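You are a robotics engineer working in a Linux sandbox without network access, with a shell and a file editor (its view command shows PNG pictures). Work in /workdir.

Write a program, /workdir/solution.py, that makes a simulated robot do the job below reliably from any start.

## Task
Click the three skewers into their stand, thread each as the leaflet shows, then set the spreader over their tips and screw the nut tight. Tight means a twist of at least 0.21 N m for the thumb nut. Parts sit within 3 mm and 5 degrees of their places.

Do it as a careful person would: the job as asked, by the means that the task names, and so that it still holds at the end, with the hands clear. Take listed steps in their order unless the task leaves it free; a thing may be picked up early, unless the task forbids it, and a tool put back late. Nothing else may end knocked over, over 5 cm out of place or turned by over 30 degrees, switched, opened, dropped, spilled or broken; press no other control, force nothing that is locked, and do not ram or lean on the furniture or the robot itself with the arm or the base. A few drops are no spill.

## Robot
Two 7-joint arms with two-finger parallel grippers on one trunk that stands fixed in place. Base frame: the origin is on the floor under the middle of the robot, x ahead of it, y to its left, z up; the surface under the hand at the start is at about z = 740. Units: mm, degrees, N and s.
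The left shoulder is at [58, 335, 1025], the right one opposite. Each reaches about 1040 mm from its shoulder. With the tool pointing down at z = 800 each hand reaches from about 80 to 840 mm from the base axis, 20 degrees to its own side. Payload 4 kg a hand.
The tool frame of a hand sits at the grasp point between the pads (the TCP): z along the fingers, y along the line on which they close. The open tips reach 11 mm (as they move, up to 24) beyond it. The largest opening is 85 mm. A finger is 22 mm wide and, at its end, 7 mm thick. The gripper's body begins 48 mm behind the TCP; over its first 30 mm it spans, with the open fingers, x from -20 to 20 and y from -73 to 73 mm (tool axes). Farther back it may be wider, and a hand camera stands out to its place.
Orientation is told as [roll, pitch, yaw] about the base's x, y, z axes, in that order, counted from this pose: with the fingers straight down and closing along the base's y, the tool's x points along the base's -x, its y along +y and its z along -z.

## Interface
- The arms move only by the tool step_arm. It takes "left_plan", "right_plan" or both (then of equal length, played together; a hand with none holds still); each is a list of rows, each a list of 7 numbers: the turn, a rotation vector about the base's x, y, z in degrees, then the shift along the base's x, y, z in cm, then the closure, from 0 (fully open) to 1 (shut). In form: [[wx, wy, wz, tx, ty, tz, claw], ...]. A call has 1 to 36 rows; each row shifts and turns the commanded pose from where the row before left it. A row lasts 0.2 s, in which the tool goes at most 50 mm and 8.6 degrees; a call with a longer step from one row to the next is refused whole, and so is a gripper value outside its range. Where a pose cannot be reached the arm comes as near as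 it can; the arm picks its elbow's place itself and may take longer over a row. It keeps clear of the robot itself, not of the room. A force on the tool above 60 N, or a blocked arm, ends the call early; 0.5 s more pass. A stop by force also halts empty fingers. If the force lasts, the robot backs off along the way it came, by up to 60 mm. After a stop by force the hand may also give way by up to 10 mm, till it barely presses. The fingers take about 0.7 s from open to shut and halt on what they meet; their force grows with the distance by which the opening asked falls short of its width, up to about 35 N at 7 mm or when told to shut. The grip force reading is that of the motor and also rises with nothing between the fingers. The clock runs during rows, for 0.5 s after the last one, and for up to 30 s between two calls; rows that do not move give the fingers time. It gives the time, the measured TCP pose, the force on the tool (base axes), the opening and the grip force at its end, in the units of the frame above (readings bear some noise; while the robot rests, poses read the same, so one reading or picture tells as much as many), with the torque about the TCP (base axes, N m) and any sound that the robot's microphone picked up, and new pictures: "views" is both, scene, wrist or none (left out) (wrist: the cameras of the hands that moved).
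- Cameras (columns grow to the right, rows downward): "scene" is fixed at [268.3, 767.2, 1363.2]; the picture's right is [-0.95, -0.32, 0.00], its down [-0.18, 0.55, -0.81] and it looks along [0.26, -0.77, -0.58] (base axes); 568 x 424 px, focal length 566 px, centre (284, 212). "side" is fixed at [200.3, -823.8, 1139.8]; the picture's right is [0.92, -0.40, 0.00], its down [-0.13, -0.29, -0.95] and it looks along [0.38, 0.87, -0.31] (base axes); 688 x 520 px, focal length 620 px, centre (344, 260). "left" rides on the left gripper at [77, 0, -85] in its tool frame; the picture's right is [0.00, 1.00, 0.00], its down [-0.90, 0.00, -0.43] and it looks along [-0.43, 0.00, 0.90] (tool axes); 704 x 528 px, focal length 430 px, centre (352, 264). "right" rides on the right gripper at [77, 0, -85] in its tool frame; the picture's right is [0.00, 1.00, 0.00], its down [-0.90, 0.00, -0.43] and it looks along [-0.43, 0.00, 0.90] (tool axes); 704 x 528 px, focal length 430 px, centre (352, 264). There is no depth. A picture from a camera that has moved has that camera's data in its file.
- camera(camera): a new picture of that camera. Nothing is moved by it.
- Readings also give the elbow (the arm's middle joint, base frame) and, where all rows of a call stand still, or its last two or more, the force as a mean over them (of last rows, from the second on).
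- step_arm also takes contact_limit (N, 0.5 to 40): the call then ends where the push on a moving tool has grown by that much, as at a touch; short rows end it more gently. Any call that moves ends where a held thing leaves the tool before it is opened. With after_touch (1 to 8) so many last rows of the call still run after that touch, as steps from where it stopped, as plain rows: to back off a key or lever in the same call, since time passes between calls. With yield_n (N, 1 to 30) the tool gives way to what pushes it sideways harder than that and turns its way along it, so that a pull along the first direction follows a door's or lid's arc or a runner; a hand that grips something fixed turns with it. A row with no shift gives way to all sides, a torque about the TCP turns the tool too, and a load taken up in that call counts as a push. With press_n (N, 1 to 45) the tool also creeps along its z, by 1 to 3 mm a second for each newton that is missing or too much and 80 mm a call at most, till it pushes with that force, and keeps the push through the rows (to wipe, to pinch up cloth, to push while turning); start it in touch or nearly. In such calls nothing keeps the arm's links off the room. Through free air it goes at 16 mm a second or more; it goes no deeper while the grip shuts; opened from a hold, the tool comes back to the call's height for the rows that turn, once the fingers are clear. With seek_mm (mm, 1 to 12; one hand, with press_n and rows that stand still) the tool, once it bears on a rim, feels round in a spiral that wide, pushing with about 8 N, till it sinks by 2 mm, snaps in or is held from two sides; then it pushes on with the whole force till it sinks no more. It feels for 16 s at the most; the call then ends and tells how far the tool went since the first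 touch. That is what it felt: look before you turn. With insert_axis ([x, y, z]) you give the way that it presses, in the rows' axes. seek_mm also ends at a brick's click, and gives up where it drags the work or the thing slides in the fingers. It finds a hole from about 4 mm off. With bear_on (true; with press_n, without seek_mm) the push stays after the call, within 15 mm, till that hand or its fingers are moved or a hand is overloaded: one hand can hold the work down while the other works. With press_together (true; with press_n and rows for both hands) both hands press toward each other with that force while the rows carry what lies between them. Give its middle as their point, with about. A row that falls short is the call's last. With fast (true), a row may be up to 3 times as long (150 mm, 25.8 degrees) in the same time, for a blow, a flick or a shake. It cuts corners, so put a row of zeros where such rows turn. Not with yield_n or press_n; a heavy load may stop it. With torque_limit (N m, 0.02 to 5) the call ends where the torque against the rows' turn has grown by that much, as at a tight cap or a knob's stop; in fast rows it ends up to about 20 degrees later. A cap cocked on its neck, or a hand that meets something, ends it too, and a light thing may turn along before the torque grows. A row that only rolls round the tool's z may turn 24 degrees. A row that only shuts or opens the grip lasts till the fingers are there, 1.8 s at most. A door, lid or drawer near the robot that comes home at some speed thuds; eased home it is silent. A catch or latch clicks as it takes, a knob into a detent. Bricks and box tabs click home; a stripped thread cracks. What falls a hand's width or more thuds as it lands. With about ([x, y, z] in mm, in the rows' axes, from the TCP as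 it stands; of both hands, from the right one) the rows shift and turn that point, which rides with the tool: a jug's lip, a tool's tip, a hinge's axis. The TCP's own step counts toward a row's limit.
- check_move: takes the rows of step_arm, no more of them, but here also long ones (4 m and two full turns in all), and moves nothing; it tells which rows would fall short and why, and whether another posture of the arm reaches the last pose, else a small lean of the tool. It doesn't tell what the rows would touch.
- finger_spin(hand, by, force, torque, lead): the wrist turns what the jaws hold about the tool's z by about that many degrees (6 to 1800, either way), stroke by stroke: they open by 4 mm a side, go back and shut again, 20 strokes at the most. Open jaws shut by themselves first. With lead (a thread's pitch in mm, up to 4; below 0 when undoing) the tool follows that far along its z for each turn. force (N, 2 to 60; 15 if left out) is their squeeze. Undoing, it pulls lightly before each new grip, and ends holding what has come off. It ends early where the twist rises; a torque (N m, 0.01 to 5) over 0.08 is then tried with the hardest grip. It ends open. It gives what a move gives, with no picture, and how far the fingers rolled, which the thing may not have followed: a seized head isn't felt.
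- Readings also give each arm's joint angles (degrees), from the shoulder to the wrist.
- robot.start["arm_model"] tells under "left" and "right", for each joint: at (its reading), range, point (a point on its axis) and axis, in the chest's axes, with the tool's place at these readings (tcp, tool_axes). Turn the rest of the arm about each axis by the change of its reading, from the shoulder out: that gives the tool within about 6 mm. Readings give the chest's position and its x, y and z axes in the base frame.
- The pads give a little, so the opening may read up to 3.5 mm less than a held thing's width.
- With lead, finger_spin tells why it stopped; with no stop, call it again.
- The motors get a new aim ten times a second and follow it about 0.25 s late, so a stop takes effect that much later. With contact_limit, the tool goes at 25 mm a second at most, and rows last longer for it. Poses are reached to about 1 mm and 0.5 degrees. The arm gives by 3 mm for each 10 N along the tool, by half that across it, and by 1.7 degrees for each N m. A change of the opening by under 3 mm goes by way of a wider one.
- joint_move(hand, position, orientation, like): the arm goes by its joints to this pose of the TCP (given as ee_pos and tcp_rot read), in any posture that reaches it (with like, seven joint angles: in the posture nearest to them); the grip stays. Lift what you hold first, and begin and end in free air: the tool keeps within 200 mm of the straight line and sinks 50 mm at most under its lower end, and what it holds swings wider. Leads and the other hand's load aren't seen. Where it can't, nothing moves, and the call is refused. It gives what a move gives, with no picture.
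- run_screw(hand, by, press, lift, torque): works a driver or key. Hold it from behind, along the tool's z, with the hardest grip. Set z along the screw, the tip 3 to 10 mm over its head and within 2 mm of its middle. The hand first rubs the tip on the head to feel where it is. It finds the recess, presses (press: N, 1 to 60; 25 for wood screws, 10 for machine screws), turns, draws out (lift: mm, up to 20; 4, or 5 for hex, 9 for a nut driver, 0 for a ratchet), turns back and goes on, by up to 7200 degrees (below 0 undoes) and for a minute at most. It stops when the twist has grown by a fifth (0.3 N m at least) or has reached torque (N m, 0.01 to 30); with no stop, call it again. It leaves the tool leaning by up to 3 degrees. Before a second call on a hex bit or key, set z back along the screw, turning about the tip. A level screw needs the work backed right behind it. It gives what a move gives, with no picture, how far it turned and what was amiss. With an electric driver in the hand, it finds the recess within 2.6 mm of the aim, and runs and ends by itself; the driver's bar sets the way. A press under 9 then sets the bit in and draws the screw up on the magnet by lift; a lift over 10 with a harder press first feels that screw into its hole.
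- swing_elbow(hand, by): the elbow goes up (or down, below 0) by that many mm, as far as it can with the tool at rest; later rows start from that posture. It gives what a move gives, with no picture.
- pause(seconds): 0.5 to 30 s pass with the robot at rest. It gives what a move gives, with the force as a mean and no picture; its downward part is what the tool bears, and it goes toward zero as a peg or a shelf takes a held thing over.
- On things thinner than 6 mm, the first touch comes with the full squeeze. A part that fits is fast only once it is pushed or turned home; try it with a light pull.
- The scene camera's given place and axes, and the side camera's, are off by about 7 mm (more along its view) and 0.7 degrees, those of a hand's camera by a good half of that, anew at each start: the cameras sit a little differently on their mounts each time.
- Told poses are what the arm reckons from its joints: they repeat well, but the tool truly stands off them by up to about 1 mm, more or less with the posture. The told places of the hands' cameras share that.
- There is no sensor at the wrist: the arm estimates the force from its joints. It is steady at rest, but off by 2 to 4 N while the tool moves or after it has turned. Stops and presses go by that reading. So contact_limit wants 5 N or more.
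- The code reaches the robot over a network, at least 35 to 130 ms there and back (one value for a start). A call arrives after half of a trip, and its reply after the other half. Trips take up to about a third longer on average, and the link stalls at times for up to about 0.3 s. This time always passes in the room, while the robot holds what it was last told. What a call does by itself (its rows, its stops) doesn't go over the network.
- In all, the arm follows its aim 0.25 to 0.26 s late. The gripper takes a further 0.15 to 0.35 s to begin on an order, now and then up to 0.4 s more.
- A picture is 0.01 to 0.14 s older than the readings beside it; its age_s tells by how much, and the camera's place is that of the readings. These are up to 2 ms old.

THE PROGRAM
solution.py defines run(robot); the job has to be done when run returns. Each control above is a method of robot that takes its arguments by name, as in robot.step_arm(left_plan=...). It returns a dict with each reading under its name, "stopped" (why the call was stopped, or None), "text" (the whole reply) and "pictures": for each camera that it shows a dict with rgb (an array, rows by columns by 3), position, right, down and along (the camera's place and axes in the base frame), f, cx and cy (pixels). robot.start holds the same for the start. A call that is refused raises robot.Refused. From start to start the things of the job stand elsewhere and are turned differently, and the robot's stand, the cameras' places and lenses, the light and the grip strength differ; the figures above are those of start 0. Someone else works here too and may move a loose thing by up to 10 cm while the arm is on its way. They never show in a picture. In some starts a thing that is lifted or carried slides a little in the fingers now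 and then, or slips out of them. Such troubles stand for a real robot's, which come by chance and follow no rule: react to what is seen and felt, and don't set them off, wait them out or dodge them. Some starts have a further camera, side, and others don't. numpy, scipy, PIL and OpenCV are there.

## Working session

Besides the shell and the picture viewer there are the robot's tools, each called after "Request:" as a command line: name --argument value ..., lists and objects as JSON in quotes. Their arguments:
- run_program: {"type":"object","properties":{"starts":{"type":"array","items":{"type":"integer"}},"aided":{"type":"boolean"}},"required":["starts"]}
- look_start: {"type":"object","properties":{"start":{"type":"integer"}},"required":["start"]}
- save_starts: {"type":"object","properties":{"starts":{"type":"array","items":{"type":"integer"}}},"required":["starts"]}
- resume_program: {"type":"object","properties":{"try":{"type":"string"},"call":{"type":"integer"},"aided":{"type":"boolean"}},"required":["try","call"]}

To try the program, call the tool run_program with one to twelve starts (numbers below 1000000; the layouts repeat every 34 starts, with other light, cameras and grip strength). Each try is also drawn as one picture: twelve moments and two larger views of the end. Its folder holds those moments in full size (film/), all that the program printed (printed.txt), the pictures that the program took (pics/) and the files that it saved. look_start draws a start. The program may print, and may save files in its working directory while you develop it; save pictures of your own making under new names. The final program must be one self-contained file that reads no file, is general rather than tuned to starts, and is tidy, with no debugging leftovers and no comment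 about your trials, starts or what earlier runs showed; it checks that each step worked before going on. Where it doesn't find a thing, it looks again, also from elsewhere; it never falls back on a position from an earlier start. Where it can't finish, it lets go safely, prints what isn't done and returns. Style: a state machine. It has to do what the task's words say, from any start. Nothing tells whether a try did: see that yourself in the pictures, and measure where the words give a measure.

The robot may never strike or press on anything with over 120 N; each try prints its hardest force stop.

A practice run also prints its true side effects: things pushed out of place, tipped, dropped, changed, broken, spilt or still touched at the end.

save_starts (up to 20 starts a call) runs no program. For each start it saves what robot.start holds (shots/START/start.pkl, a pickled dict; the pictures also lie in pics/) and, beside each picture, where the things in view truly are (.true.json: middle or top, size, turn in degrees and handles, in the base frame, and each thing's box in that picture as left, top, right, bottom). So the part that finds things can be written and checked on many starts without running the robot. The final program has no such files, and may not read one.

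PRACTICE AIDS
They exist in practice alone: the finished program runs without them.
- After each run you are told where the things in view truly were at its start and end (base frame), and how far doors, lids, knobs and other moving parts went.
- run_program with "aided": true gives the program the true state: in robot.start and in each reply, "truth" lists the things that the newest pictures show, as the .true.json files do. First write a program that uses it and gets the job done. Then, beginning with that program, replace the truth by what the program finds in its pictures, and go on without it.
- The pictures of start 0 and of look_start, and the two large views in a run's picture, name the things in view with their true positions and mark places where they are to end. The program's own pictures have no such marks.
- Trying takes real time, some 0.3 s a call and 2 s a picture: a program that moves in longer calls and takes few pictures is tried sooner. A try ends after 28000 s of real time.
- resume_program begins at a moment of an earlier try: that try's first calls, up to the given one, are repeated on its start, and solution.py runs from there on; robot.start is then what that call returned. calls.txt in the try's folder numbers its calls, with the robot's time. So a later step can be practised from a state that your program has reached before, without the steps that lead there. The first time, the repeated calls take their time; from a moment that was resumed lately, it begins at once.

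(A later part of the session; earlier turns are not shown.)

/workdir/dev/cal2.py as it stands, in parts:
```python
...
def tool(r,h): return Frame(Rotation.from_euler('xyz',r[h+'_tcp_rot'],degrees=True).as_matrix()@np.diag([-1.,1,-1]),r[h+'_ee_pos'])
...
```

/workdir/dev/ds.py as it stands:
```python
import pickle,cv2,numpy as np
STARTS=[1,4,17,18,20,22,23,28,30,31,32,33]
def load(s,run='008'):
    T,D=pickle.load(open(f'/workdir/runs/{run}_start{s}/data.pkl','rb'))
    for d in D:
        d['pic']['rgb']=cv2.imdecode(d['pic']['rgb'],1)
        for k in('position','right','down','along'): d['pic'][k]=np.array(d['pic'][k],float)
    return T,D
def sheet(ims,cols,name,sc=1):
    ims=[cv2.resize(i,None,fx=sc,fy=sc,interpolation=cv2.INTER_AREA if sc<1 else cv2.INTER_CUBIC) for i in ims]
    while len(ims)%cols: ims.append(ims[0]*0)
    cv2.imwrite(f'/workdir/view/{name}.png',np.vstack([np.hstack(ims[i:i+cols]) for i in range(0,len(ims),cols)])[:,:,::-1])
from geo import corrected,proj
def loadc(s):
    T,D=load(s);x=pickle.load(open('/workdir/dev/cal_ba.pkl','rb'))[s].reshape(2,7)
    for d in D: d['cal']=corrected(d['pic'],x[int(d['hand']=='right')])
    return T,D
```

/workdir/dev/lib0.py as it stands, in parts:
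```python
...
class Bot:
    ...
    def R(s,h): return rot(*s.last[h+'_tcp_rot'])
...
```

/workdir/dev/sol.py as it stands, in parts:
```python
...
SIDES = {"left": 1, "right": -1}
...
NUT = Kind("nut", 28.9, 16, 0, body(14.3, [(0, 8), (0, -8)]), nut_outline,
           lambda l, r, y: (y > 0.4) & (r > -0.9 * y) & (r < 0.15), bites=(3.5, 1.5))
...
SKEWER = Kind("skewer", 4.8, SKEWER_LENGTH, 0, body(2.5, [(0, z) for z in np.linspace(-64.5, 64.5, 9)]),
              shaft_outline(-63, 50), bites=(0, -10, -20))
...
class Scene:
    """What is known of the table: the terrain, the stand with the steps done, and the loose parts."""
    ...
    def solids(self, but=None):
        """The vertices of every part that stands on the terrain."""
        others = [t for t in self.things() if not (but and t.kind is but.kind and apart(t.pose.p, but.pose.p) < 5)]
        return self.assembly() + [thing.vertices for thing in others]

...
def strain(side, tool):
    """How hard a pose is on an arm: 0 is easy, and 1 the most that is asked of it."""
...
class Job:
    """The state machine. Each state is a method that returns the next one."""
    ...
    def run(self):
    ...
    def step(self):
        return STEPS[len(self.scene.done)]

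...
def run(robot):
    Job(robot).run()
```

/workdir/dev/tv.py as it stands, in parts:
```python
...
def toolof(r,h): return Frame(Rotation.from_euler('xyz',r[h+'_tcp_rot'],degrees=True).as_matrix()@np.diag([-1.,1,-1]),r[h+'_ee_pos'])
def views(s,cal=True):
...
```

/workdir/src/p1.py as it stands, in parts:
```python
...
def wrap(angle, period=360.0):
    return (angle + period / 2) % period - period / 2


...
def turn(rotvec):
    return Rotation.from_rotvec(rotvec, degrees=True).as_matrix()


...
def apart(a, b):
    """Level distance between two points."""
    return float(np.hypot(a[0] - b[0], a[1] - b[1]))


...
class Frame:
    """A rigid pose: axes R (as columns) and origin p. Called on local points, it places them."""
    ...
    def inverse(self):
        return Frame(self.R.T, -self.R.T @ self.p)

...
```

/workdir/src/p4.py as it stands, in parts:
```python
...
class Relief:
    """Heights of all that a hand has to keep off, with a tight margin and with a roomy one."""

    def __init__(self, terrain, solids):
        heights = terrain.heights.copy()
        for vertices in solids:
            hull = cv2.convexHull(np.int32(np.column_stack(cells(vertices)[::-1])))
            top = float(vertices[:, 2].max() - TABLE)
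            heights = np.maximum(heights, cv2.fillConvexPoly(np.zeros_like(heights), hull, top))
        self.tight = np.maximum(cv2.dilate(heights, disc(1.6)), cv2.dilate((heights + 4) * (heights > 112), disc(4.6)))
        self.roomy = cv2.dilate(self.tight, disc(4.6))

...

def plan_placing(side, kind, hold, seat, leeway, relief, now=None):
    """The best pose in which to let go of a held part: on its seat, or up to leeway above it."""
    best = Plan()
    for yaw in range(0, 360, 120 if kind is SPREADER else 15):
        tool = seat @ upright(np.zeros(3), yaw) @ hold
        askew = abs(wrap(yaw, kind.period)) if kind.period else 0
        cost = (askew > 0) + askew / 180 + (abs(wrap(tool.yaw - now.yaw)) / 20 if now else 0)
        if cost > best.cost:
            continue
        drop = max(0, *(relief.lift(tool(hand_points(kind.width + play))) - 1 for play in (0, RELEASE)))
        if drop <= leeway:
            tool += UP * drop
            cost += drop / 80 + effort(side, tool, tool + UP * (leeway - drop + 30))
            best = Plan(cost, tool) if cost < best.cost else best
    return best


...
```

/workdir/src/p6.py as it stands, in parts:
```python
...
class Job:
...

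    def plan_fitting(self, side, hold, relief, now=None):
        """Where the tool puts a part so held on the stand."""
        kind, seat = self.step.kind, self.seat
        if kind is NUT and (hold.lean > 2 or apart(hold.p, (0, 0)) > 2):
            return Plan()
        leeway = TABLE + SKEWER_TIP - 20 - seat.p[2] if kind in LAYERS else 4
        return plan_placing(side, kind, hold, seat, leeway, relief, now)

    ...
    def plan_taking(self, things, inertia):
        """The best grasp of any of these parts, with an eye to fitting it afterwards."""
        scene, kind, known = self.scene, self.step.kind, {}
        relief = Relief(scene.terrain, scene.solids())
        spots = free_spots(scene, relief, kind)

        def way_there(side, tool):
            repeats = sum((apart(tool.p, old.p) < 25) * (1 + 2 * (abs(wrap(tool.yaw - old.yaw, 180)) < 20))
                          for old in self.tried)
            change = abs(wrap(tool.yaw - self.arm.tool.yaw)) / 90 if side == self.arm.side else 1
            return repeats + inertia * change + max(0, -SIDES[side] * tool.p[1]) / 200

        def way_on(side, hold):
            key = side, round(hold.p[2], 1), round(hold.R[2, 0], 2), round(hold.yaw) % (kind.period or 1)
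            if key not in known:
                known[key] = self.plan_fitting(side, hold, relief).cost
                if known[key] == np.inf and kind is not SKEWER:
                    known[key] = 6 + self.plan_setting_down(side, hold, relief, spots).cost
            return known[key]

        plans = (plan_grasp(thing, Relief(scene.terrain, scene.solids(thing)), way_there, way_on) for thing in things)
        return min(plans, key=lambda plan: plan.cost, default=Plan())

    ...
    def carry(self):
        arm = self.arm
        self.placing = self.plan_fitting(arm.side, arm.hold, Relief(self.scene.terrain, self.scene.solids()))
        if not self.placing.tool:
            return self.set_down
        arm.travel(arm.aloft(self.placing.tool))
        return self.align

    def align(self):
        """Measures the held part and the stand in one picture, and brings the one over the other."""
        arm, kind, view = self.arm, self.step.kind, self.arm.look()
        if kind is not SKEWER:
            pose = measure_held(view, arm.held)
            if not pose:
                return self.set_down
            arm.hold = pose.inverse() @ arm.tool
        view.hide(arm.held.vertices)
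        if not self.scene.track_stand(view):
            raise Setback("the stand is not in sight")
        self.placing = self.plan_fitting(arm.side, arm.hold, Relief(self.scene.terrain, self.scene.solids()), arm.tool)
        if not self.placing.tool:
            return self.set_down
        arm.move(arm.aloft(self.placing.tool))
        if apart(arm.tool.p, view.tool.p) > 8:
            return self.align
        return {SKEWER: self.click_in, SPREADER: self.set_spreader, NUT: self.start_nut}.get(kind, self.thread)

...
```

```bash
        arm.lower(self.placing.tool + UP * 4)
        if abs(arm.held.pose.p[2] - NUT.height / 2 - TABLE - STUD_TOP) > 6:
            raise Setback("the nut did not come to rest on the stud")
        arm.load = None
        return self.tighten

    def tighten(self):
        """Screws the nut on until it stands the asked twist without turning."""
        arm = self.arm
        arm.note(self.robot.finger_spin(hand=arm.side, by=1080, lead=PITCH, torque=TWIST))
        arm.aim, arm.asked_opening = arm.tool, arm.opening
        if "torque" in str(arm.reply["stopped"]) and abs(float(arm.reply["fingers rolled"])) < 15:
            return self.check
        return self.tighten if self.visits[self.tighten] % 8 else self.check

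    def check(self):
        """Looks whether the part sits in its place."""
        arm, kind = self.arm, self.step.kind
        arm.move(arm.raised(arm.aim + UP * 30))
        arm.asked_opening = OPEN
        view = arm.look()
        if kind is SKEWER:
            view = self.other_arm.look()
        if not is_seated(view, self.scene, self.step):
            raise Setback(f"the {kind.name} is not in its place")
        return self.step_done()

    def set_down(self):
        """Puts the held part upright on a free spot, to take it afresh."""
        arm, scene = self.arm, self.scene
        relief = Relief(scene.terrain, scene.solids())
        placing = self.plan_setting_down(arm.side, arm.hold, relief, free_spots(scene, relief, arm.load))
        if not placing.tool:
            raise Setback(f"there is no room to set the {arm.load.name} down")
        arm.travel(placing.tool + UP * 40)
        arm.lower(placing.tool)
        scene.loose.append(arm.held)
        arm.let_go()
        arm.move(arm.raised(arm.aim))
        return self.choose

    def recover(self):
        arm = self.arm
        arm.move(arm.raised(arm.aim), stride=20)
        if not self.scene:
            return self.survey
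        if arm.load:
            return self.carry if self.visits[self.recover] % 3 or arm.load is SKEWER else self.set_down
        return self.search

    def give_up(self):
        for action in (self.set_down, self.arm.park, self.other_arm.park)[not self.arm.load:]:
            with contextlib.suppress(Setback, self.robot.Refused):
                action()
        left = collections.Counter(step.kind.name for step in STEPS[len(self.scene.done) if self.scene else 0:])
        print("Not done:", ", ".join(f"{name} ({count})" for name, count in left.items()))

    def finish(self):
        self.arm.park()
        self.other_arm.park()
        print("The skewers are threaded, the spreader is on and the nut is tight.")


def run(robot):
    Job(robot).run()
E
python - <<'E'
p=open('/workdir/src/p1.py').read()
p=p.replace("import copy\n","import collections\nimport contextlib\nimport copy\nimport functools\n")
open('/workdir/src/p1.py','w').write(p)
E
cat >> src/p3.py <<'E'


def measure_skewer(view, scene, pose, tool):
    """A held skewer's pose from the other hand's view, which is tied to the stand; None if it is not seen."""
    stand = scene.sight_stand(view)
    offset = at_height(stand.pose.p - scene.stand.p, 0)
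    across = unit(np.cross(tool.R[:, 1], pose.axis))
    axes = np.column_stack([across, np.cross(pose.axis, across), pose.axis])
    pads = pose.inverse()(tool([0, 0, 24]))[2]
    pivot = pose([0, 0, pads]) + offset
    starts = [Frame(R, pivot + across * shift - pads * R[:, 2])
              for R in (turn(axes[:, 1] * lean) @ pose.R for lean in (0, -4, 4)) for shift in (0, -4, 4)]
    found = best_fit([view], shaft_outline(-62, pads - 12), starts, [5, 0.01, 0.01, 0.01, 4, 0.01], 2.5, axes)
    return found.pose + -offset if min(found.support, stand.support) > 0.4 else None


def is_seated(view, scene, step):
    return True
E
cat > dev/devtail.py <<'E'


# ======== development logging
import pickle, time, traceback
np.set_printoptions(precision=1, suppress=True, linewidth=200)
def _dev():
    global run, fit, best_fit
    LOG = open('log.txt', 'w'); REC = []; SNAP = {}
    def log(*a): print(*a, file=LOG, flush=True)
    def fr(f): return f'{f.p} yaw {f.yaw:.1f} lean {f.lean:.1f}' if f else None
    class Proxy:
        def __init__(s, r): s.r = r; s.start = r.start; s.Refused = r.Refused; s.keep('start', {}, r.start)
        def keep(s, name, k, rep):
            c = dict(rep); c['pictures'] = {n: {a: b for a, b in p.items() if a != 'rgb'} for n, p in (rep.get('pictures') or {}).items()}
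            REC.append((name, k, c))
        def __getattr__(s, name):
            def call(**k):
                try: rep = getattr(s.r, name)(**k)
                except s.r.Refused as e: log('   REFUSED', e); raise
                s.keep(name, k, rep)
                h = k.get('hand') or ('left' if 'left_plan' in k else 'right'); rows = k.get(h + '_plan', [])
                ex = {a: str(b)[:60] for a, b in rep.items() if b and not a.startswith(('left_', 'right_', 'chest', 'stopped in')) and 'joints allow' not in a and a not in ('time', 'text', 'pictures', 'truth')}
                if h + '_ee_pos' in rep:
                    log(f'   #{len(REC)-1} {rep["time"]} {h[0]} n{len(rows)}', *[f'{a}={b}' for a, b in k.items() if 'plan' not in a and a != 'hand'], rep[h + '_ee_pos'], 'F', rep[h + '_contact_force'], 'op', rep[h + '_opening'], 'j', np.int32(rep[h + '_joint angles'][4:]), ex or '')
                return rep
            return call
    depth = [0]; last = []
    def spy(f):
        def g(*a, **k):
            depth[0] += 1
            try: r = f(*a, **k)
            finally: depth[0] -= 1
            if not depth[0]: last.append(r); del last[:-6]
            return r
        return g
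    fit, best_fit = spy(fit), spy(best_fit)
    def tell(owner, name, before):
        f = owner[name] if isinstance(owner, dict) else getattr(owner, name)
        def g(*a, **k):
            last.clear(); b = before(*a); r = f(*a, **k)
            log(f'  {name}: from {b} ->', fr(r) if isinstance(r, Frame) else r, '| fits', *[f'({fr(x.pose)} s{x.support:.2f})' for x in last]); return r
        owner.__setitem__(name, g) if isinstance(owner, dict) else setattr(owner, name, g)
    G = globals()
    def truth(p):
        T = next((r['truth'] for _, _, r in REC[::-1] if r.get('truth')), [])
        return ' TRUE ' + ' '.join(f"{t['name'][:14]}{t['centre']}y{t.get('yaw')}t{t.get('tilt')}" for t in T if np.linalg.norm(np.array(t['centre']) - p) < 22) if T else ''
    tell(G, 'measure', lambda v, t, ter: f'{t.kind.name} {fr(t.pose)} s{t.support:.2f}' + truth(t.pose.p))
    tell(G, 'measure_held', lambda v, t: f'{t.kind.name} {fr(t.pose)}' + truth(t.pose.p))
    tell(G, 'measure_skewer', lambda v, s, p, *a: fr(p) + truth(p.p))
    tell(G, 'is_seated', lambda v, s, st: fr(s.stand @ st.seat) + truth(s.stand(st.seat.p)))
    tell(Scene, 'track_stand', lambda s, v: fr(s.stand) + truth(s.stand.p + UP * 77))
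    def state(name):
        f = getattr(Job, name)
        def g(self):
            sc = self.scene; n = len(sc.done) if sc else 0
            log(f'== {name} [{n} {STEPS[n].kind.name if n < 20 else ""}] cpu {time.process_time():.0f}')
            if name in ('approach', 'take'):
                p = self.grasp; log(f'  grasp {p.side} cost {p.cost:.2f} {fr(p.tool)} open {p.opening} thing {fr(p.thing.pose)} hold z {p.hold.p[2]:.1f}')
            if name in ('align', 'thread', 'click_in', 'set_spreader', 'start_nut'): log(f'  placing cost {self.placing.cost:.2f} {fr(self.placing.tool)}')
            if sc:
                T = lambda x: x and (x.R, x.p)
                SNAP[len(REC) - 1, name] = dict(n=n, stand=T(sc.stand), side=self.arm.side, load=self.arm.load and self.arm.load.name, hold=T(self.arm.hold),
                    loose=[(t.kind.name, T(t.pose), t.support) for t in sc.loose], block=sc.block and T(sc.block.pose), holes=list(sc.full_holes),
                    cams={s: (T(a.camera.mount), a.camera.gain) for s, a in self.arms.items()})
            try: r = f(self)
            except Setback as e: log('!! SETBACK', e); raise
            if name in ('survey', 'search') and self.scene:
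                log('  stand', fr(self.scene.stand), *[f'{t.kind.name}{np.int32(t.pose.p)}{t.support:.2f}' for t in self.scene.things()])
            return r
        g.__name__ = name; setattr(Job, name, g)
    names = list(vars(Job)); [state(n) for n in names[names.index('survey'):] if not n.startswith('_')]
    inner = run
    def run(robot):
        try: inner(Proxy(robot))
        except Exception: log(traceback.format_exc()); print(traceback.format_exc()[-600:])
        finally: pickle.dump((REC, SNAP), open('rec.pkl', 'wb'))
_dev()
E
cat > build.sh <<'E'
cd /workdir; cat src/p[0-9]*.py > dev/sol.py
if [ "$1" = dev ]; then cat dev/sol.py dev/devtail.py > solution.py; fi
if [ "$1" = final ]; then cp dev/sol.py solution.py; fi
E
sh build.sh; cd dev; python -c "import sol"
```

```text
(no output)
```

```bash
cd /workdir/dev && cat > mock.py <<'E'
from tv import *
import sys,collections
class Mock:
    class Refused(Exception): pass
    def __init__(s,n):
        s.start=pickle.load(open(f'/workdir/shots/{n}/start.pkl','rb'));s.t={h:toolof(s.start,h) for h in SIDES};s.r=dict(s.start);s.time=0;s.calls=0;s.worst=0
    def step_arm(s,left_plan=None,right_plan=None,**k):
        h='left' if left_plan is not None else 'right';rows=left_plan or right_plan;assert 1<=len(rows)<=36
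        for r in rows:
            assert np.linalg.norm(r[:3])<8.6 and np.linalg.norm(r[3:6])<5 and 0<=r[6]<=1,r
            s.t[h]=Frame(turn(r[:3])@s.t[h].R,s.t[h].p+10*np.array(r[3:6]))
            if s.calls>4: s.worst=max(s.worst,strain(h,s.t[h]))
        s.time+=.2*len(rows)+.6;s.calls+=1
        s.r=dict(s.r);s.r[h+'_ee_pos']=s.t[h].p;s.r[h+'_tcp_rot']=Rotation.from_matrix(s.t[h].R@np.diag([-1.,1,-1])).as_euler('xyz',degrees=True)
        s.r[h+'_joint angles']=[0]*7;s.r[h+'_opening']=85*(1-r[6]) if r[6]<1 else job.step.kind.width;s.r['heard']='snap';s.r['stopped']=None
        return s.r
    def finger_spin(s,**k): return dict(s.r,stopped='torque',**{'fingers rolled':'1.0'})
real=Scene.review
sol.measure=lambda v,t,ter:t.pose;sol.measure_held=lambda v,t:t.pose;sol.measure_skewer=lambda v,s,p,t:p;Scene.track_stand=lambda s,v:True;sol.is_seated=lambda *a:True
sol.calibrate=lambda *a:True
take=Job.take;al=Job.align
def t2(self):
    p=self.grasp;print(f'{p.thing.kind.name[:3]}{np.int32(p.thing.pose.p[:2])} {p.side[0]} c{p.cost:.1f} h{p.tool.yaw:.0f} t{p.tool.lean:.0f} o{p.opening-p.thing.kind.width:.0f}',end=' ');return take(self)
def a2(self):
    p=self.placing;print(f'> c{p.cost:.1f} h{p.tool.yaw:.0f} z{(p.tool@self.arm.hold.inverse()).p[2]:.0f}',end=' | '+'\n'*(len(self.scene.done)%3==2));return al(self)
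if '-v' in sys.argv: Job.take=t2;Job.align=a2
for n in [int(a) for a in sys.argv[1:] if a.isdigit()] or STARTS:
    T,D,cams=views(n);m=Mock(n);job=Job(m);lr=job.look_round
    def look_round():
        lr();return {h:[d['view'] for d in D if d['tag']=='survey' and d['hand']==h] for h in SIDES}
    job.look_round=look_round
    Scene.review=lambda s,v,a: real(s,v,a) if len(v)>1 and not s.done else None
    t0=time.time();job.run();print(n,'cpu %.0f time %.0f calls %d worst %.2f'%(time.time()-t0,m.time,m.calls,m.worst),job.scene.stand.p,job.scene.stand.yaw)
E
python mock.py 1 18 -v
```

```text
ske[784  86] l c0.3 h-45 t30 o26 > c0.1 h-90 z812 | ske[778  44] l c0.3 h-45 t30 o26 > c0.0 h-75 z812 | ske[772   3] r c0.3 h30 t30 o26 > c0.0 h-15 z812 | 
sau[611 184] l c0.6 h-0 t10 o26 > c0.6 h-30 z815 | sau[465 208] l c0.6 h-75 t10 o26 > c0.5 h-45 z815 | sau[589 278] l c1.4 h-91 t30 o26 > c0.5 h-0 z815 | 
pep[675 183] l c0.4 h10 t10 o26 > c0.4 h-0 z811 | pep[453  74] l c0.3 h9 t10 o26 > c0.2 h-60 z811 | pep[485 325] l c1.2 h21 t9 o26 > c0.9 h-120 z811 | 
shr[549 -98] r c0.8 h1 t20 o26 > c0.5 h-0 z829 | shr[ 580 -222] l c1.4 h-54 t20 o26 > c0.1 h-60 z813 | shr[ 649 -237] r c0.1 h-19 t10 o26 > c0.1 h60 z815 | 
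oni[ 462 -146] r c0.6 h78 t20 o26 > c0.3 h-0 z826 | oni[ 790 -270] r c1.3 h-33 t19 o26 > c1.2 h-0 z818 | oni[ 503 -277] r c0.2 h-16 t10 o26 > c0.0 h60 z818 | 
tom[ 717 -209] r c0.1 h60 t20 o26 > c0.0 h15 z837 | tom[629 -70] r c0.0 h60 t20 o26 > c0.0 h-0 z837 | tom[454   3] r c0.0 h-0 t10 o26 > c0.0 h-0 z837 | 
spr[755 214] l c0.0 h-0 t20 o26 > c0.0 h-0 z876 | nut[715 -88] r c4.2 h-0 t0 o26 > c2.4 h-0 z891 | Setback: the nut did not come to rest on the stud.
> c2.4 h-0 z891 | Setback: the nut did not come to rest on the stud.
> c2.4 h-0 z891 | Setback: the nut did not come to rest on the stud.
nut[454   2] l c0.8 h-0 t0 o26 > c0.5 h-0 z891 | Setback: the nut did not come to rest on the stud.
> c0.5 h-0 z891 | Setback: the nut did not come to rest on the stud.
> c0.5 h-0 z891 | Setback: the nut did not come to rest on the stud.
nut[454   2] l c1.8 h-30 t0 o26 > c0.5 h-30 z891 | Setback: the nut did not come to rest on the stud.
> c0.5 h-30 z891 | Setback: the nut did not come to rest on the stud.
> c0.5 h-30 z891 | Setback: the nut did not come to rest on the stud.
nut[454   2] l c2.8 h-60 t0 o26 > c0.5 h-60 z891 | Setback: the nut did not come to rest on the stud.
> c0.5 h-60 z891 | Setback: the nut did not come to rest on the stud.
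> c0.5 h-60 z891 | Setback: the nut did not come to rest on the stud.
nut[454   2] l c3.8 h-90 t0 o26 > c0.5 h-90 z891 | Setback: the nut did not come to rest on the stud.
> c0.5 h-90 z891 | Setback: the nut did not come to rest on the stud.
> c0.5 h-90 z891 | Setback: the nut did not come to rest on the stud.
nut[454   2] l c5.0 h30 t0 o26 > c0.5 h30 z891 | Setback: the nut did not come to rest on the stud.
> c0.5 h30 z891 | Setback: the nut did not come to rest on the stud.
> c0.5 h30 z891 | Setback: the nut did not come to rest on the stud.
nut[454   2] l c6.2 h-120 t0 o26 > c0.5 h-105 z891 | Setback: the nut did not come to rest on the stud.
> c0.5 h-105 z891 | Setback: the nut did not come to rest on the stud.
> c0.5 h-105 z891 | Setback: the nut did not come to rest on the stud.
nut[454   2] l c8.8 h-60 t0 o26 > c0.5 h-60 z891 | Setback: the nut did not come to rest on the stud.
> c0.5 h-60 z891 | Setback: the nut did not come to rest on the stud.
> c0.5 h-60 z891 | Setback: the nut did not come to rest on the stud.
nut[454   2] l c9.8 h-30 t0 o26 > c0.5 h-30 z891 | Setback: the nut did not come to rest on the stud.
Not done: nut (1)
1 cpu 69 time 918 calls 570 worst 1.00 [630.21  49.34 740.  ] -0.042156519552475465
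ske[741  17] r c0.3 h45 t30 o26 > c0.0 h90 z812 | ske[730 101] l c0.0 h-45 t20 o26 > c0.0 h15 z812 | ske[735  59] l c0.0 h0 t20 o26 > c0.0 h0 z812 | 
sau[419  37] l c0.5 h-0 t10 o26 > c0.5 h-30 z815 | sau[340 -56] r c0.6 h105 t7 o26 > c0.5 h0 z815 | sau[417 295] l c0.8 h60 t10 o26 > c0.5 h0 z815 | 
pep[626 245] l c0.2 h1 t10 o26 > c0.2 h0 z811 | pep[626 183] l c0.2 h10 t10 o26 > c0.2 h-60 z811 | pep[367 154] r c1.0 h65 t10 o26 > c0.2 h60 z811 | 
shr[438 109] l c0.3 h-58 t10 o26 > c0.1 h0 z815 | shr[405 -63] r c0.6 h-17 t10 o26 > c0.5 h120 z815 | shr[ 616 -278] r c3.9 h89 t20 o26 > c0.1 h0 z813 | 
oni[ 677 -210] r c0.0 h45 t20 o26 > c0.0 h0 z819 | oni[622 -73] r c0.4 h35 t10 o26 > c0.4 h120 z818 | oni[ 611 -205] r c0.0 h47 t10 o26 > c0.0 h60 z818 | 
tom[ 724 -268] r c0.0 h60 t20 o26 > c0.0 h0 z837 | tom[547 -74] r c0.0 h30 t10 o26 > c0.0 h0 z837 | tom[ 503 -209] r c0.2 h92 t39 o26 > c0.0 h-15 z837 | 
spr[705 213] l c0.0 h-0 t10 o26 > c0.0 h0 z876 | nut[ 556 -162] r c1.0 h0 t0 o26 > c0.7 h0 z891 | Setback: the nut did not come to rest on the stud.
> c0.7 h0 z891 | Setback: the nut did not come to rest on the stud.
> c0.7 h0 z891 | Setback: the nut did not come to rest on the stud.
nut[405   5] l c0.2 h-0 t0 o26 > c0.0 h0 z891 | Setback: the nut did not come to rest on the stud.
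> c0.0 h0 z891 | Setback: the nut did not come to rest on the stud.
> c0.0 h0 z891 | Setback: the nut did not come to rest on the stud.
nut[405   5] l c1.3 h-30 t0 o26 > c0.0 h-30 z891 | Setback: the nut did not come to rest on the stud.
> c0.0 h-30 z891 | Setback: the nut did not come to rest on the stud.
> c0.0 h-30 z891 | Setback: the nut did not come to rest on the stud.
nut[405   5] l c2.2 h-60 t0 o26 > c0.0 h-60 z891 | Setback: the nut did not come to rest on the stud.
> c0.0 h-60 z891 | Setback: the nut did not come to rest on the stud.
> c0.0 h-60 z891 | Setback: the nut did not come to rest on the stud.
nut[405   5] l c3.3 h-90 t0 o26 > c0.0 h-75 z891 | Setback: the nut did not come to rest on the stud.
> c0.0 h-75 z891 | Setback: the nut did not come to rest on the stud.
> c0.0 h-75 z891 | Setback: the nut did not come to rest on the stud.
nut[405   5] l c4.6 h-120 t0 o26 > c0.0 h-75 z891 | Setback: the nut did not come to rest on the stud.
> c0.0 h-75 z891 | Setback: the nut did not come to rest on the stud.
> c0.0 h-75 z891 | Setback: the nut did not come to rest on the stud.
nut[405   5] l c5.5 h30 t0 o26 > c0.0 h-75 z891 | Setback: the nut did not come to rest on the stud.
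> c0.0 h-75 z891 | Setback: the nut did not come to rest on the stud.
> c0.0 h-75 z891 | Setback: the nut did not come to rest on the stud.
nut[405   5] l c8.2 h-90 t0 o26 > c0.0 h-75 z891 | Setback: the nut did not come to rest on the stud.
> c0.0 h-75 z891 | Setback: the nut did not come to rest on the stud.
> c0.0 h-75 z891 | Setback: the nut did not come to rest on the stud.
nut[405   5] l c9.2 h-60 t0 o26 > c0.0 h-60 z891 | Setback: the nut did not come to rest on the stud.
Not done: nut (1)
18 cpu 59 time 926 calls 571 worst 0.94 [580.15  48.65 740.  ] 0.1844294526076292
```

```bash
cd /workdir && python - <<'E'
def sub(f,*pairs):
    p=open(f).read()
    for a,b in pairs:
        assert p.count(a)==1,(f,a,p.count(a));p=p.replace(a,b)
    open(f,'w').write(p)
open('dev/ed.py','w').write('''def sub(f,*pairs):
    f='/workdir/'+f;p=open(f).read()
    for a,b in pairs:
        assert p.count(a)==1,(f,a,p.count(a));p=p.replace(a,b)
    open(f,'w').write(p)
def between(f,a,b,new):
    f='/workdir/'+f;p=open(f).read();i=p.index(a);j=p.index(b,i+1) if b else len(p)
    open(f,'w').write(p[:i]+new+p[j:])
''')
sub('src/p4.py',("relief, now=None):","relief, heading=0.0, inertia=0.0):"),
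("(abs(wrap(tool.yaw - now.yaw)) / 20 if now else 0)","inertia * abs(wrap(tool.yaw - heading)) / 90"))
sub('src/p6.py',("def plan_fitting(self, side, hold, relief, now=None):","def plan_fitting(self, side, hold, relief, heading=0.0, inertia=0.0):"),
("leeway, relief, now)","leeway, relief, heading, inertia)"),
("""        self.placing = self.plan_fitting(arm.side, arm.hold, Relief(self.scene.terrain, self.scene.solids()))
""","""        heading, inertia = (-25 * SIDES[arm.side], 2) if arm.load is SKEWER else (arm.tool.yaw, 0.1)
        self.placing = self.plan_fitting(arm.side, arm.hold, Relief(self.scene), heading, inertia)
"""),
("Relief(self.scene.terrain, self.scene.solids()), arm.tool)","Relief(self.scene), arm.tool.yaw, 5)"),
("Relief(scene.terrain, scene.solids(thing))","Relief(scene, but=thing)"))
p=open('src/p6.py').read().replace("Relief(scene.terrain, scene.solids())","Relief(scene)");open('src/p6.py','w').write(p)
sub('src/p4.py',("""terrain, solids):
        heights = terrain.heights.copy()
        for vertices in solids:""","""scene, but=None):
        heights = scene.terrain.heights
        for vertices in scene.solids(but):"""))
sub('dev/mock.py',("        s.time+=","        if 'contact_limit' in k and job.arm.load is NUT and apart(s.t[h].p,job.scene.stand.p)<5: s.t[h].p[2]=920\n        s.time+="))
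E
sh build.sh dev; cd dev; python mock.py 4 22 32 33 28 | tail -20
```

```text
The skewers are threaded, the spreader is on and the nut is tight.
4 cpu 38 time 614 calls 359 worst 1.00 [628.96  99.52 740.  ] -0.02286509438927563
The skewers are threaded, the spreader is on and the nut is tight.
22 cpu 40 time 617 calls 359 worst 0.95 [630.05  50.59 740.  ] 0.11350248308140412
The skewers are threaded, the spreader is on and the nut is tight.
32 cpu 36 time 611 calls 358 worst 0.98 [583.34  95.43 740.  ] 0.09523224931655398
The skewers are threaded, the spreader is on and the nut is tight.
33 cpu 33 time 616 calls 359 worst 1.00 [579.6    0.08 740.  ] 0.014727670815416646
The skewers are threaded, the spreader is on and the nut is tight.
28 cpu 32 time 593 calls 355 worst 0.91 [543.89   1.72 740.  ] -30.624596337709697
```

Request:
run_program --starts '[170,171,179,188,194,198,200,202]' --aided true

```text
start 170: the program ran to its end; ended at 522 s after 258 calls; force stops 0; side effects: none; picture: runs/009_start170/film.png
truly, at the start (base frame, mm): skewer stand middle [581.0, 50.0, 817.0], turned -90.0 degrees; sausage round middle [362.0, 175.0, 750.0], turned 7.0 degrees; sausage round middle [429.0, -69.0, 750.0], turned -59.0 degrees; sausage round middle [504.0, 235.0, 756.0], turned -27.0 degrees; green pepper square middle [443.0, 122.0, 745.0], turned -179.0 degrees; green pepper square middle [621.0, 192.0, 751.0], turned 79.0 degrees; green pepper square middle [400.0, 285.0, 745.0], turned 18.0 degrees; curled shrimp middle [313.0, -33.0, 747.0], turned -19.0 degrees; curled shrimp middle [613.0, -137.0, 753.0], turned -61.0 degrees; curled shrimp middle [427.0, 52.0, 747.0], turned 80.0 degrees; red onion square middle [817.0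, -274.0, 746.0], turned 115.0 degrees; red onion square middle [487.0, -213.0, 746.0], turned 22.0 degrees; red onion square middle [511.0, -69.0, 752.0], turned 30.0 degrees; cherry tomato middle [715.0, -137.0, 758.0], turned 69.0 degrees; cherry tomato middle [397.0, -134.0, 752.0], turned 64.0 degrees; cherry tomato middle [699.0, -71.0, 758.0], turned -81.0 degrees
truly, at the end (base frame, mm): skewer stand middle [581.0, 51.0, 817.0], turned -90.0 degrees; sausage round middle [362.0, 175.0, 750.0], turned 7.0 degrees; sausage round middle [429.0, -69.0, 750.0], turned -59.0 degrees; sausage round middle [504.0, 235.0, 756.0], turned -27.0 degrees; green pepper square middle [443.0, 122.0, 745.0], turned -179.0 degrees; green pepper square middle [621.0, 192.0, 751.0], turned 79.0 degrees; green pepper square middle [400.0, 285.0, 745.0], turned 18.0 degrees; curled shrimp middle [313.0, -33.0, 747.0], turned -19.0 degrees; curled shrimp middle [613.0, -137.0, 753.0], turned -61.0 degrees; curled shrimp middle [427.0, 52.0, 747.0], turned 80.0 degrees; red onion square middle [817.0, -274.0, 746.0], turned 115.0 degrees; red onion square middle [487.0, -213.0, 746.0], turned 22.0 degrees; red onion square middle [511.0, -69.0, 752.0], turned 30.0 degrees; cherry tomato middle [715.0, -137.0, 758.0], turned 69.0 degrees; cherry tomato middle [397.0, -134.0, 752.0], turned 64.0 degrees; cherry tomato middle [699.0, -71.0, 758.0], turned -81.0 degrees
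Setback: the left arm fell short.
Setback: the left arm fell short.
Setback: the left arm fell short.
Setback: the left arm fell short.
Setback: the left arm fell short.
Setback: the left arm fell short.
Setback: the left arm fell short.
Setback: the left arm fell short.
Setback: the left arm fell short.
Setback: the left arm fell short.
Setback: the right arm fell short.
Setback: the right arm fell short.
Setback: the right arm fell short.
Setback: the right arm fell short.
Setback: the right arm fell short.
Setback: the right arm fell short.
Setback: the right arm fell short.
Setback: the right arm fell short.
Setback: the right arm fell short.
Setback: the right arm fell short.
Setback: the right arm fell short.
Setback: the right arm fell short.
Setback: the right arm fell short.
Setback: the right arm fell short.
Setback: the right arm fell short.
Setback: the right arm fell short.
Setback: the right arm fell short.
Setback: the right arm fell short.
Setback: the right arm fell short.
Setback: the right arm fell short.
Setback: the right arm fell short.
Not done: skewer (1), sausage (3), pepper (3), shrimp (3), onion (3), tomato (3), spreader (1), nut (1)

start 171: the program ran to its end; ended at 524 s after 210 calls; force stops 0; side effects: none; picture: runs/009_start171/film.png
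truly, at the start (base frame, mm): skewer stand middle [631.0, 50.0, 817.0], turned -90.0 degrees; sausage round middle [613.0, 185.0, 756.0], turned -173.0 degrees; sausage round middle [589.0, 277.0, 755.0], turned 119.0 degrees; sausage round middle [467.0, 209.0, 750.0], turned 177.0 degrees; green pepper square middle [454.0, 75.0, 745.0], turned 99.0 degrees; green pepper square middle [487.0, 325.0, 745.0], turned -70.0 degrees; green pepper square middle [677.0, 184.0, 751.0], turned -81.0 degrees; curled shrimp middle [582.0, -219.0, 747.0], turned 29.0 degrees; curled shrimp middle [649.0, -235.0, 747.0], turned 66.0 degrees; curled shrimp middle [554.0, -97.0, 753.0], turned -92.0 degrees; red onion square middle [792.0, -269.0, 746.0], turned -35.0 degrees; red onion square middle [505.0, -277.0, 746.0], turned -107.0 degrees; red onion square middle [464.0, -145.0, 746.0], turned 166.0 degrees; cherry tomato middle [720.0, -208.0, 752.0], turned -177.0 degrees; cherry tomato middle [455.0, 5.0, 752.0], turned 143.0 degrees; cherry tomato middle [630.0, -70.0, 758.0], turned 52.0 degrees
truly, at the end (base frame, mm): skewer stand middle [631.0, 50.0, 817.0], turned -90.0 degrees; sausage round middle [613.0, 185.0, 756.0], turned -173.0 degrees; sausage round middle [589.0, 277.0, 755.0], turned 119.0 degrees; sausage round middle [467.0, 209.0, 750.0], turned 177.0 degrees; green pepper square middle [454.0, 75.0, 745.0], turned 99.0 degrees; green pepper square middle [487.0, 325.0, 745.0], turned -70.0 degrees; green pepper square middle [677.0, 184.0, 751.0], turned -81.0 degrees; curled shrimp middle [582.0, -219.0, 747.0], turned 29.0 degrees; curled shrimp middle [649.0, -235.0, 747.0], turned 66.0 degrees; curled shrimp middle [554.0, -97.0,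 753.0], turned -92.0 degrees; red onion square middle [792.0, -269.0, 746.0], turned -35.0 degrees; red onion square middle [505.0, -277.0, 746.0], turned -107.0 degrees; red onion square middle [464.0, -145.0, 746.0], turned 166.0 degrees; cherry tomato middle [720.0, -208.0, 752.0], turned -177.0 degrees; cherry tomato middle [455.0, 5.0, 752.0], turned 143.0 degrees; cherry tomato middle [630.0, -70.0, 758.0], turned 52.0 degrees
Setback: the skewer left the fingers.
Not done: skewer (1), sausage (3), pepper (3), shrimp (3), onion (3), tomato (3), spreader (1), nut (1)

start 179: the program ran to its end; ended at 1207 s after 509 calls; force stops 0; side effects: none; picture: runs/009_start179/film.png
truly, at the start (base frame, mm): skewer stand middle [576.0, -47.0, 817.0], turned -91.0 degrees; sausage round middle [374.0, 102.0, 750.0], turned -143.0 degrees; sausage round middle [375.0, 211.0, 750.0], turned -176.0 degrees; sausage round middle [552.0, 91.0, 756.0], turned -10.0 degrees; green pepper square middle [553.0, -183.0, 751.0], turned 21.0 degrees; green pepper square middle [624.0, 178.0, 750.0], turned 133.0 degrees; green pepper square middle [490.0, 76.0, 751.0], turned -4.0 degrees; curled shrimp middle [366.0, -155.0, 747.0], turned 152.0 degrees; curled shrimp middle [686.0, -177.0, 753.0], turned -134.0 degrees; curled shrimp middle [382.0, -231.0, 747.0], turned 9.0 degrees; red onion square middle [550.0, -362.0, 746.0], turned 153.0 degrees; red onion square middle [483.0, -338.0, 746.0], turned 118.0 degrees; red onion square middle [745.0, -327.0, 746.0], turned 103.0 degrees; cherry tomato middle [415.0, -86.0, 752.0], turned 61.0 degrees; cherry tomato middle [621.0, -187.0, 758.0], turned 89.0 degrees; cherry tomato middle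 [497.0, -175.0, 758.0], turned -118.0 degrees
truly, at the end (base frame, mm): skewer stand middle [575.0, -47.0, 817.0], turned -91.0 degrees; sausage round middle [549.0, -3.0, 778.0], turned -146.0 degrees; sausage round middle [548.0, -93.0, 778.0], turned 154.0 degrees; sausage round middle [627.0, -48.0, 778.0], turned -43.0 degrees; green pepper square middle [626.0, -48.0, 794.0], turned 0.0 degrees; green pepper square middle [549.0, -91.0, 794.0], turned 60.0 degrees; green pepper square middle [549.0, -1.0, 794.0], turned -58.0 degrees; curled shrimp middle [546.0, -93.0, 806.0], turned 121.0 degrees; curled shrimp middle [629.0, -48.0, 806.0], turned -68.0 degrees; curled shrimp middle [548.0, 2.0, 806.0], turned 19.0 degrees; red onion square middle [549.0, -1.0, 818.0], turned -148.0 degrees; red onion square middle [549.0, -92.0, 817.0], turned -115.0 degrees; red onion square middle [627.0, -47.0, 818.0], turned 87.0 degrees; cherry tomato middle [549.0, -92.0, 836.0], turned 46.0 degrees; cherry tomato middle [627.0, -48.0, 836.0], turned 57.0 degrees; cherry tomato middle [550.0, -2.0, 836.0], turned -83.0 degrees
Setback: the onion did not go onto its skewer.
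Setback: the onion did not go onto its skewer.
Setback: the onion did not go onto its skewer.
Setback: the onion did not go onto its skewer.
Setback: the onion did not go onto its skewer.
Setback: the onion did not go onto its skewer.
Setback: the onion did not go onto its skewer.
Setback: the onion did not go onto its skewer.
Setback: the onion did not go onto its skewer.
The skewers are threaded, the spreader is on and the nut is tight.

start 188: the program ran to its end; ended at 961 s after 389 calls; force stops 0; side effects: none; picture: runs/009_start188/film.png
truly, at the start (base frame, mm): skewer stand middle [581.0, 50.0, 817.0], turned -90.0 degrees; sausage round middle [418.0, 296.0, 750.0], turned 47.0 degrees; sausage round middle [341.0, -54.0, 750.0], turned -139.0 degrees; sausage round middle [420.0, 36.0, 750.0], turned 82.0 degrees; green pepper square middle [368.0, 156.0, 745.0], turned 155.0 degrees; green pepper square middle [627.0, 246.0, 751.0], turned -90.0 degrees; green pepper square middle [627.0, 184.0, 751.0], turned -81.0 degrees; curled shrimp middle [441.0, 107.0, 747.0], turned -145.0 degrees; curled shrimp middle [620.0, -280.0, 747.0], turned -128.0 degrees; curled shrimp middle [409.0, -64.0, 747.0], turned -109.0 degrees; red onion square middle [679.0, -209.0, 746.0], turned -45.0 degrees; red onion square middle [623.0, -72.0, 752.0], turned 125.0 degrees; red onion square middle [613.0, -205.0, 746.0], turned -44.0 degrees; cherry tomato middle [504.0, -210.0, 754.0], turned 40.0 degrees; cherry tomato middle [548.0, -75.0, 758.0], turned -2.0 degrees; cherry tomato middle [726.0, -267.0, 752.0], turned 103.0 degrees
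truly, at the end (base frame, mm): skewer stand middle [581.0, 50.0, 817.0], turned -90.0 degrees; sausage round middle [554.0, 5.0, 778.0], turned 63.0 degrees; sausage round middle [554.0, 94.0, 778.0], turned -143.0 degrees; sausage round middle [632.0, 50.0, 778.0], turned 74.0 degrees; green pepper square middle [556.0, 5.0, 794.0], turned 146.0 degrees; green pepper square middle [556.0, 94.0, 794.0], turned -151.0 degrees; green pepper square middle [634.0, 50.0, 794.0], turned -90.0 degrees; curled shrimp middle [557.0, 94.0, 806.0], turned -98.0 degrees; curled shrimp middle [558.0, 6.0, 806.0], turned -80.0 degrees; curled shrimp middle [635.0, 50.0, 806.0], turned -69.0 degrees; red onion square middle [634.0, 49.0, 818.0], turned -92.0 degrees; red onion square middle [556.0, 95.0, 818.0], turned -152.0 degrees; red onion square middle [555.0, 4.0, 818.0], turned -33.0 degrees; cherry tomato middle [554.0, 5.0, 836.0], turned 58.0 degrees; cherry tomato middle [554.0, 95.0, 836.0], turned -30.0 degrees; cherry tomato middle [633.0, 50.0, 836.0], turned 59.0 degrees
The skewers are threaded, the spreader is on and the nut is tight.

start 194: the program ran to its end; ended at 594 s after 314 calls; force stops 0; side effects: grill shrimp is still touched; picture: runs/009_start194/film.png
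truly, at the start (base frame, mm): skewer stand middle [631.0, -100.0, 817.0], turned -90.0 degrees; sausage round middle [678.0, 92.0, 756.0], turned -80.0 degrees; sausage round middle [599.0, -232.0, 756.0], turned 37.0 degrees; sausage round middle [589.0, 106.0, 756.0], turned -115.0 degrees; green pepper square middle [776.0, 50.0, 751.0], turned -10.0 degrees; green pepper square middle [401.0, 157.0, 745.0], turned 132.0 degrees; green pepper square middle [677.0, 34.0, 751.0], turned -81.0 degrees; curled shrimp middle [473.0, -204.0, 747.0], turned -39.0 degrees; curled shrimp middle [455.0, -345.0, 747.0], turned 143.0 degrees; curled shrimp middle [701.0, -462.0, 747.0], turned -107.0 degrees; red onion square middle [670.0, -221.0, 752.0], turned 50.0 degrees; red onion square middle [561.0, -353.0, 746.0], turned 167.0 degrees; red onion square middle [562.0, -290.0, 752.0], turned 113.0 degrees; cherry tomato middle [499.0, -120.0, 752.0], turned -152.0 degrees; cherry tomato middle [647.0, -397.0, 752.0], turned -130.0 degrees; cherry tomato middle [759.0, -265.0, 758.0], turned -65.0 degrees
truly, at the end (base frame, mm): skewer stand middle [631.0, -100.0, 817.0], turned -90.0 degrees; sausage round middle [605.0, -54.0, 778.0], turned -96.0 degrees; sausage round middle [683.0, -100.0, 778.0], turned 59.0 degrees; sausage round middle [604.0, -145.0, 778.0], turned -40.0 degrees; green pepper square middle [604.0, -54.0, 794.0], turned -60.0 degrees; green pepper square middle [605.0, -146.0, 794.0], turned 150.0 degrees; green pepper square middle [684.0, -99.0, 794.0], turned -86.0 degrees; curled shrimp middle [473.0, -204.0, 747.0], turned -39.0 degrees; curled shrimp middle [455.0, -345.0, 747.0], turned 143.0 degrees; curled shrimp middle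 [402.0, -420.0, 1013.0], turned -88.0 degrees; red onion square middle [670.0, -221.0, 752.0], turned 50.0 degrees; red onion square middle [561.0, -353.0, 746.0], turned 167.0 degrees; red onion square middle [562.0, -290.0, 752.0], turned 113.0 degrees; cherry tomato middle [499.0, -120.0, 752.0], turned -152.0 degrees; cherry tomato middle [647.0, -397.0, 752.0], turned -130.0 degrees; cherry tomato middle [759.0, -265.0, 758.0], turned -65.0 degrees
Setback: the shrimp did not go onto its skewer.
Setback: the shrimp did not go onto its skewer.
Setback: the shrimp did not go onto its skewer.
Setback: there is no room to set the shrimp down.
Setback: the shrimp did not go onto its skewer.
Setback: the shrimp did not go onto its skewer.
Setback: there is no room to set the shrimp down.
Setback: the shrimp did not go onto its skewer.
Setback: the shrimp did not go onto its skewer.
Setback: there is no room to set the shrimp down.
Setback: the shrimp did not go onto its skewer.
Setback: the shrimp did not go onto its skewer.
Setback: there is no room to set the shrimp down.
Setback: the shrimp did not go onto its skewer.
Setback: the shrimp did not go onto its skewer.
Setback: there is no room to set the shrimp down.
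Setback: the shrimp did not go onto its skewer.
Setback: the shrimp did not go onto its skewer.
Setback: there is no room to set the shrimp down.
Setback: the shrimp did not go onto its skewer.
Setback: the shrimp did not go onto its skewer.
Setback: there is no room to set the shrimp down.
Setback: the shrimp did not go onto its skewer.
Setback: the shrimp did not go onto its skewer.
Setback: there is no room to set the shrimp down.
Setback: the shrimp did not go onto its skewer.
Not done: shrimp (3), onion (3), tomato (3), spreader (1), nut (1)

start 198: the program ran to its end; ended at 918 s after 380 calls; force stops 0; side effects: none; picture: runs/009_start198/film.png
truly, at the start (base frame, mm): skewer stand middle [545.0, 2.0, 817.0], turned -1.0 degrees; sausage round middle [402.0, 2.0, 750.0], turned 173.0 degrees; sausage round middle [626.0, 150.0, 756.0], turned -53.0 degrees; sausage round middle [531.0, 212.0, 756.0], turned -61.0 degrees; green pepper square middle [417.0, -59.0, 745.0], turned -133.0 degrees; green pepper square middle [337.0, 244.0, 745.0], turned 149.0 degrees; green pepper square middle [408.0, 134.0, 745.0], turned 69.0 degrees; curled shrimp middle [495.0, -267.0, 747.0], turned -92.0 degrees; curled shrimp middle [562.0, -190.0, 753.0], turned 112.0 degrees; curled shrimp middle [417.0, -145.0, 747.0], turned 157.0 degrees; red onion square middle [567.0, -132.0, 752.0], turned -55.0 degrees; red onion square middle [505.0, -165.0, 752.0], turned -10.0 degrees; red onion square middle [564.0, -311.0, 746.0], turned -138.0 degrees; cherry tomato middle [524.0, 150.0, 758.0], turned 21.0 degrees; cherry tomato middle [731.0, -310.0, 752.0], turned -36.0 degrees; cherry tomato middle [647.0, -286.0, 752.0], turned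 75.0 degrees
truly, at the end (base frame, mm): skewer stand middle [545.0, 2.0, 817.0], turned -1.0 degrees; sausage round middle [499.0, -24.0, 778.0], turned 169.0 degrees; sausage round middle [589.0, -24.0, 778.0], turned -68.0 degrees; sausage round middle [546.0, 55.0, 778.0], turned -76.0 degrees; green pepper square middle [591.0, -24.0, 794.0], turned -119.0 degrees; green pepper square middle [500.0, -22.0, 794.0], turned -145.0 degrees; green pepper square middle [546.0, 56.0, 794.0], turned -4.0 degrees; curled shrimp middle [593.0, -25.0, 806.0], turned -93.0 degrees; curled shrimp middle [495.0, -22.0, 806.0], turned 90.0 degrees; curled shrimp middle [543.0, 53.0, 806.0], turned 139.0 degrees; red onion square middle [590.0, -24.0, 817.0], turned -125.0 degrees; red onion square middle [545.0, 55.0, 818.0], turned 90.0 degrees; red onion square middle [499.0, -22.0, 817.0], turned -150.0 degrees; cherry tomato middle [500.0, -23.0, 836.0], turned 21.0 degrees; cherry tomato middle [589.0, -24.0, 836.0], turned -68.0 degrees; cherry tomato middle [546.0, 54.0, 836.0], turned 136.0 degrees
The skewers are threaded, the spreader is on and the nut is tight.

start 200: the program ran to its end; ended at 1012 s after 403 calls; force stops 0; side effects: none; picture: runs/009_start200/film.png
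truly, at the start (base frame, mm): skewer stand middle [631.0, 0.0, 817.0], turned -90.0 degrees; sausage round middle [521.0, 217.0, 755.0], turned -23.0 degrees; sausage round middle [507.0, 152.0, 750.0], turned -62.0 degrees; sausage round middle [587.0, 221.0, 756.0], turned -150.0 degrees; green pepper square middle [551.0, -120.0, 751.0], turned -63.0 degrees; green pepper square middle [677.0, 196.0, 751.0], turned -90.0 degrees; green pepper square middle [677.0, 134.0, 751.0], turned -81.0 degrees; curled shrimp middle [392.0, -81.0, 747.0], turned 79.0 degrees; curled shrimp middle [442.0, 28.0, 747.0], turned -100.0 degrees; curled shrimp middle [593.0, -177.0, 753.0], turned 168.0 degrees; red onion square middle [567.0, -297.0, 746.0], turned -127.0 degrees; red onion square middle [794.0, -185.0, 752.0], turned 161.0 degrees; red onion square middle [718.0, -201.0, 752.0], turned 86.0 degrees; cherry tomato middle [502.0, 22.0, 752.0], turned 84.0 degrees; cherry tomato middle [814.0, -275.0, 752.0], turned 70.0 degrees; cherry tomato middle [534.0, -220.0, 758.0], turned 36.0 degrees
truly, at the end (base frame, mm): skewer stand middle [630.0, 0.0, 817.0], turned -90.0 degrees; sausage round middle [604.0, 46.0, 778.0], turned -59.0 degrees; sausage round middle [682.0, -1.0, 778.0], turned -84.0 degrees; sausage round middle [605.0, -46.0, 778.0], turned -83.0 degrees; green pepper square middle [604.0, -46.0, 794.0], turned -31.0 degrees; green pepper square middle [604.0, 44.0, 794.0], turned -151.0 degrees; green pepper square middle [683.0, 1.0, 794.0], turned -89.0 degrees; curled shrimp middle [603.0, -48.0, 806.0], turned 139.0 degrees; curled shrimp middle [684.0, -1.0, 806.0], turned -89.0 degrees; curled shrimp middle [604.0, 48.0, 806.0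], turned 18.0 degrees; red onion square middle [682.0, 1.0, 818.0], turned -178.0 degrees; red onion square middle [603.0, -45.0, 818.0], turned -120.0 degrees; red onion square middle [604.0, 45.0, 817.0], turned -152.0 degrees; cherry tomato middle [682.0, 0.0, 836.0], turned 11.0 degrees; cherry tomato middle [604.0, 45.0, 836.0], turned 71.0 degrees; cherry tomato middle [605.0, -46.0, 836.0], turned 38.0 degrees
Setback: the right arm fell short.
Setback: the left arm fell short.
The skewers are threaded, the spreader is on and the nut is tight.

start 202: the program ran to its end; ended at 1020 s after 410 calls; force stops 0; side effects: none; picture: runs/009_start202/film.png
truly, at the start (base frame, mm): skewer stand middle [585.0, 95.0, 817.0], turned -90.0 degrees; sausage round middle [506.0, 322.0, 755.0], turned 112.0 degrees; sausage round middle [386.0, 306.0, 750.0], turned -11.0 degrees; sausage round middle [386.0, 121.0, 750.0], turned -104.0 degrees; green pepper square middle [521.0, 238.0, 751.0], turned 172.0 degrees; green pepper square middle [612.0, 295.0, 751.0], turned -87.0 degrees; green pepper square middle [615.0, 233.0, 751.0], turned -78.0 degrees; curled shrimp middle [507.0, -215.0, 747.0], turned -177.0 degrees; curled shrimp middle [370.0, -97.0, 747.0], turned -129.0 degrees; curled shrimp middle [447.0, 49.0, 747.0], turned -81.0 degrees; red onion square middle [425.0, 177.0, 746.0], turned 83.0 degrees; red onion square middle [366.0, -16.0, 746.0], turned -3.0 degrees; red onion square middle [564.0, -95.0, 752.0], turned -169.0 degrees; cherry tomato middle [507.0, -40.0, 758.0], turned 31.0 degrees; cherry tomato middle [647.0, -196.0, 752.0], turned -101.0 degrees; cherry tomato middle [669.0, -146.0, 754.0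], turned 0.0 degrees
truly, at the end (base frame, mm): skewer stand middle [585.0, 96.0, 817.0], turned -90.0 degrees; sausage round middle [560.0, 51.0, 778.0], turned 69.0 degrees; sausage round middle [558.0, 141.0, 778.0], turned -7.0 degrees; sausage round middle [636.0, 96.0, 778.0], turned -104.0 degrees; green pepper square middle [559.0, 50.0, 794.0], turned -119.0 degrees; green pepper square middle [558.0, 140.0, 794.0], turned -151.0 degrees; green pepper square middle [636.0, 96.0, 794.0], turned -90.0 degrees; curled shrimp middle [557.0, 142.0, 806.0], turned 79.0 degrees; curled shrimp middle [558.0, 50.0, 806.0], turned 141.0 degrees; curled shrimp middle [639.0, 96.0, 806.0], turned -91.0 degrees; red onion square middle [559.0, 140.0, 818.0], turned 29.0 degrees; red onion square middle [636.0, 96.0, 818.0], turned 2.0 degrees; red onion square middle [559.0, 52.0, 818.0], turned -117.0 degrees; cherry tomato middle [559.0, 141.0, 836.0], turned 47.0 degrees; cherry tomato middle [637.0, 97.0, 836.0], turned -145.0 degrees; cherry tomato middle [560.0, 51.0, 836.0], turned -16.0 degrees
Setback: the shrimp left the fingers.
The skewers are threaded, the spreader is on and the nut is tight.
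```

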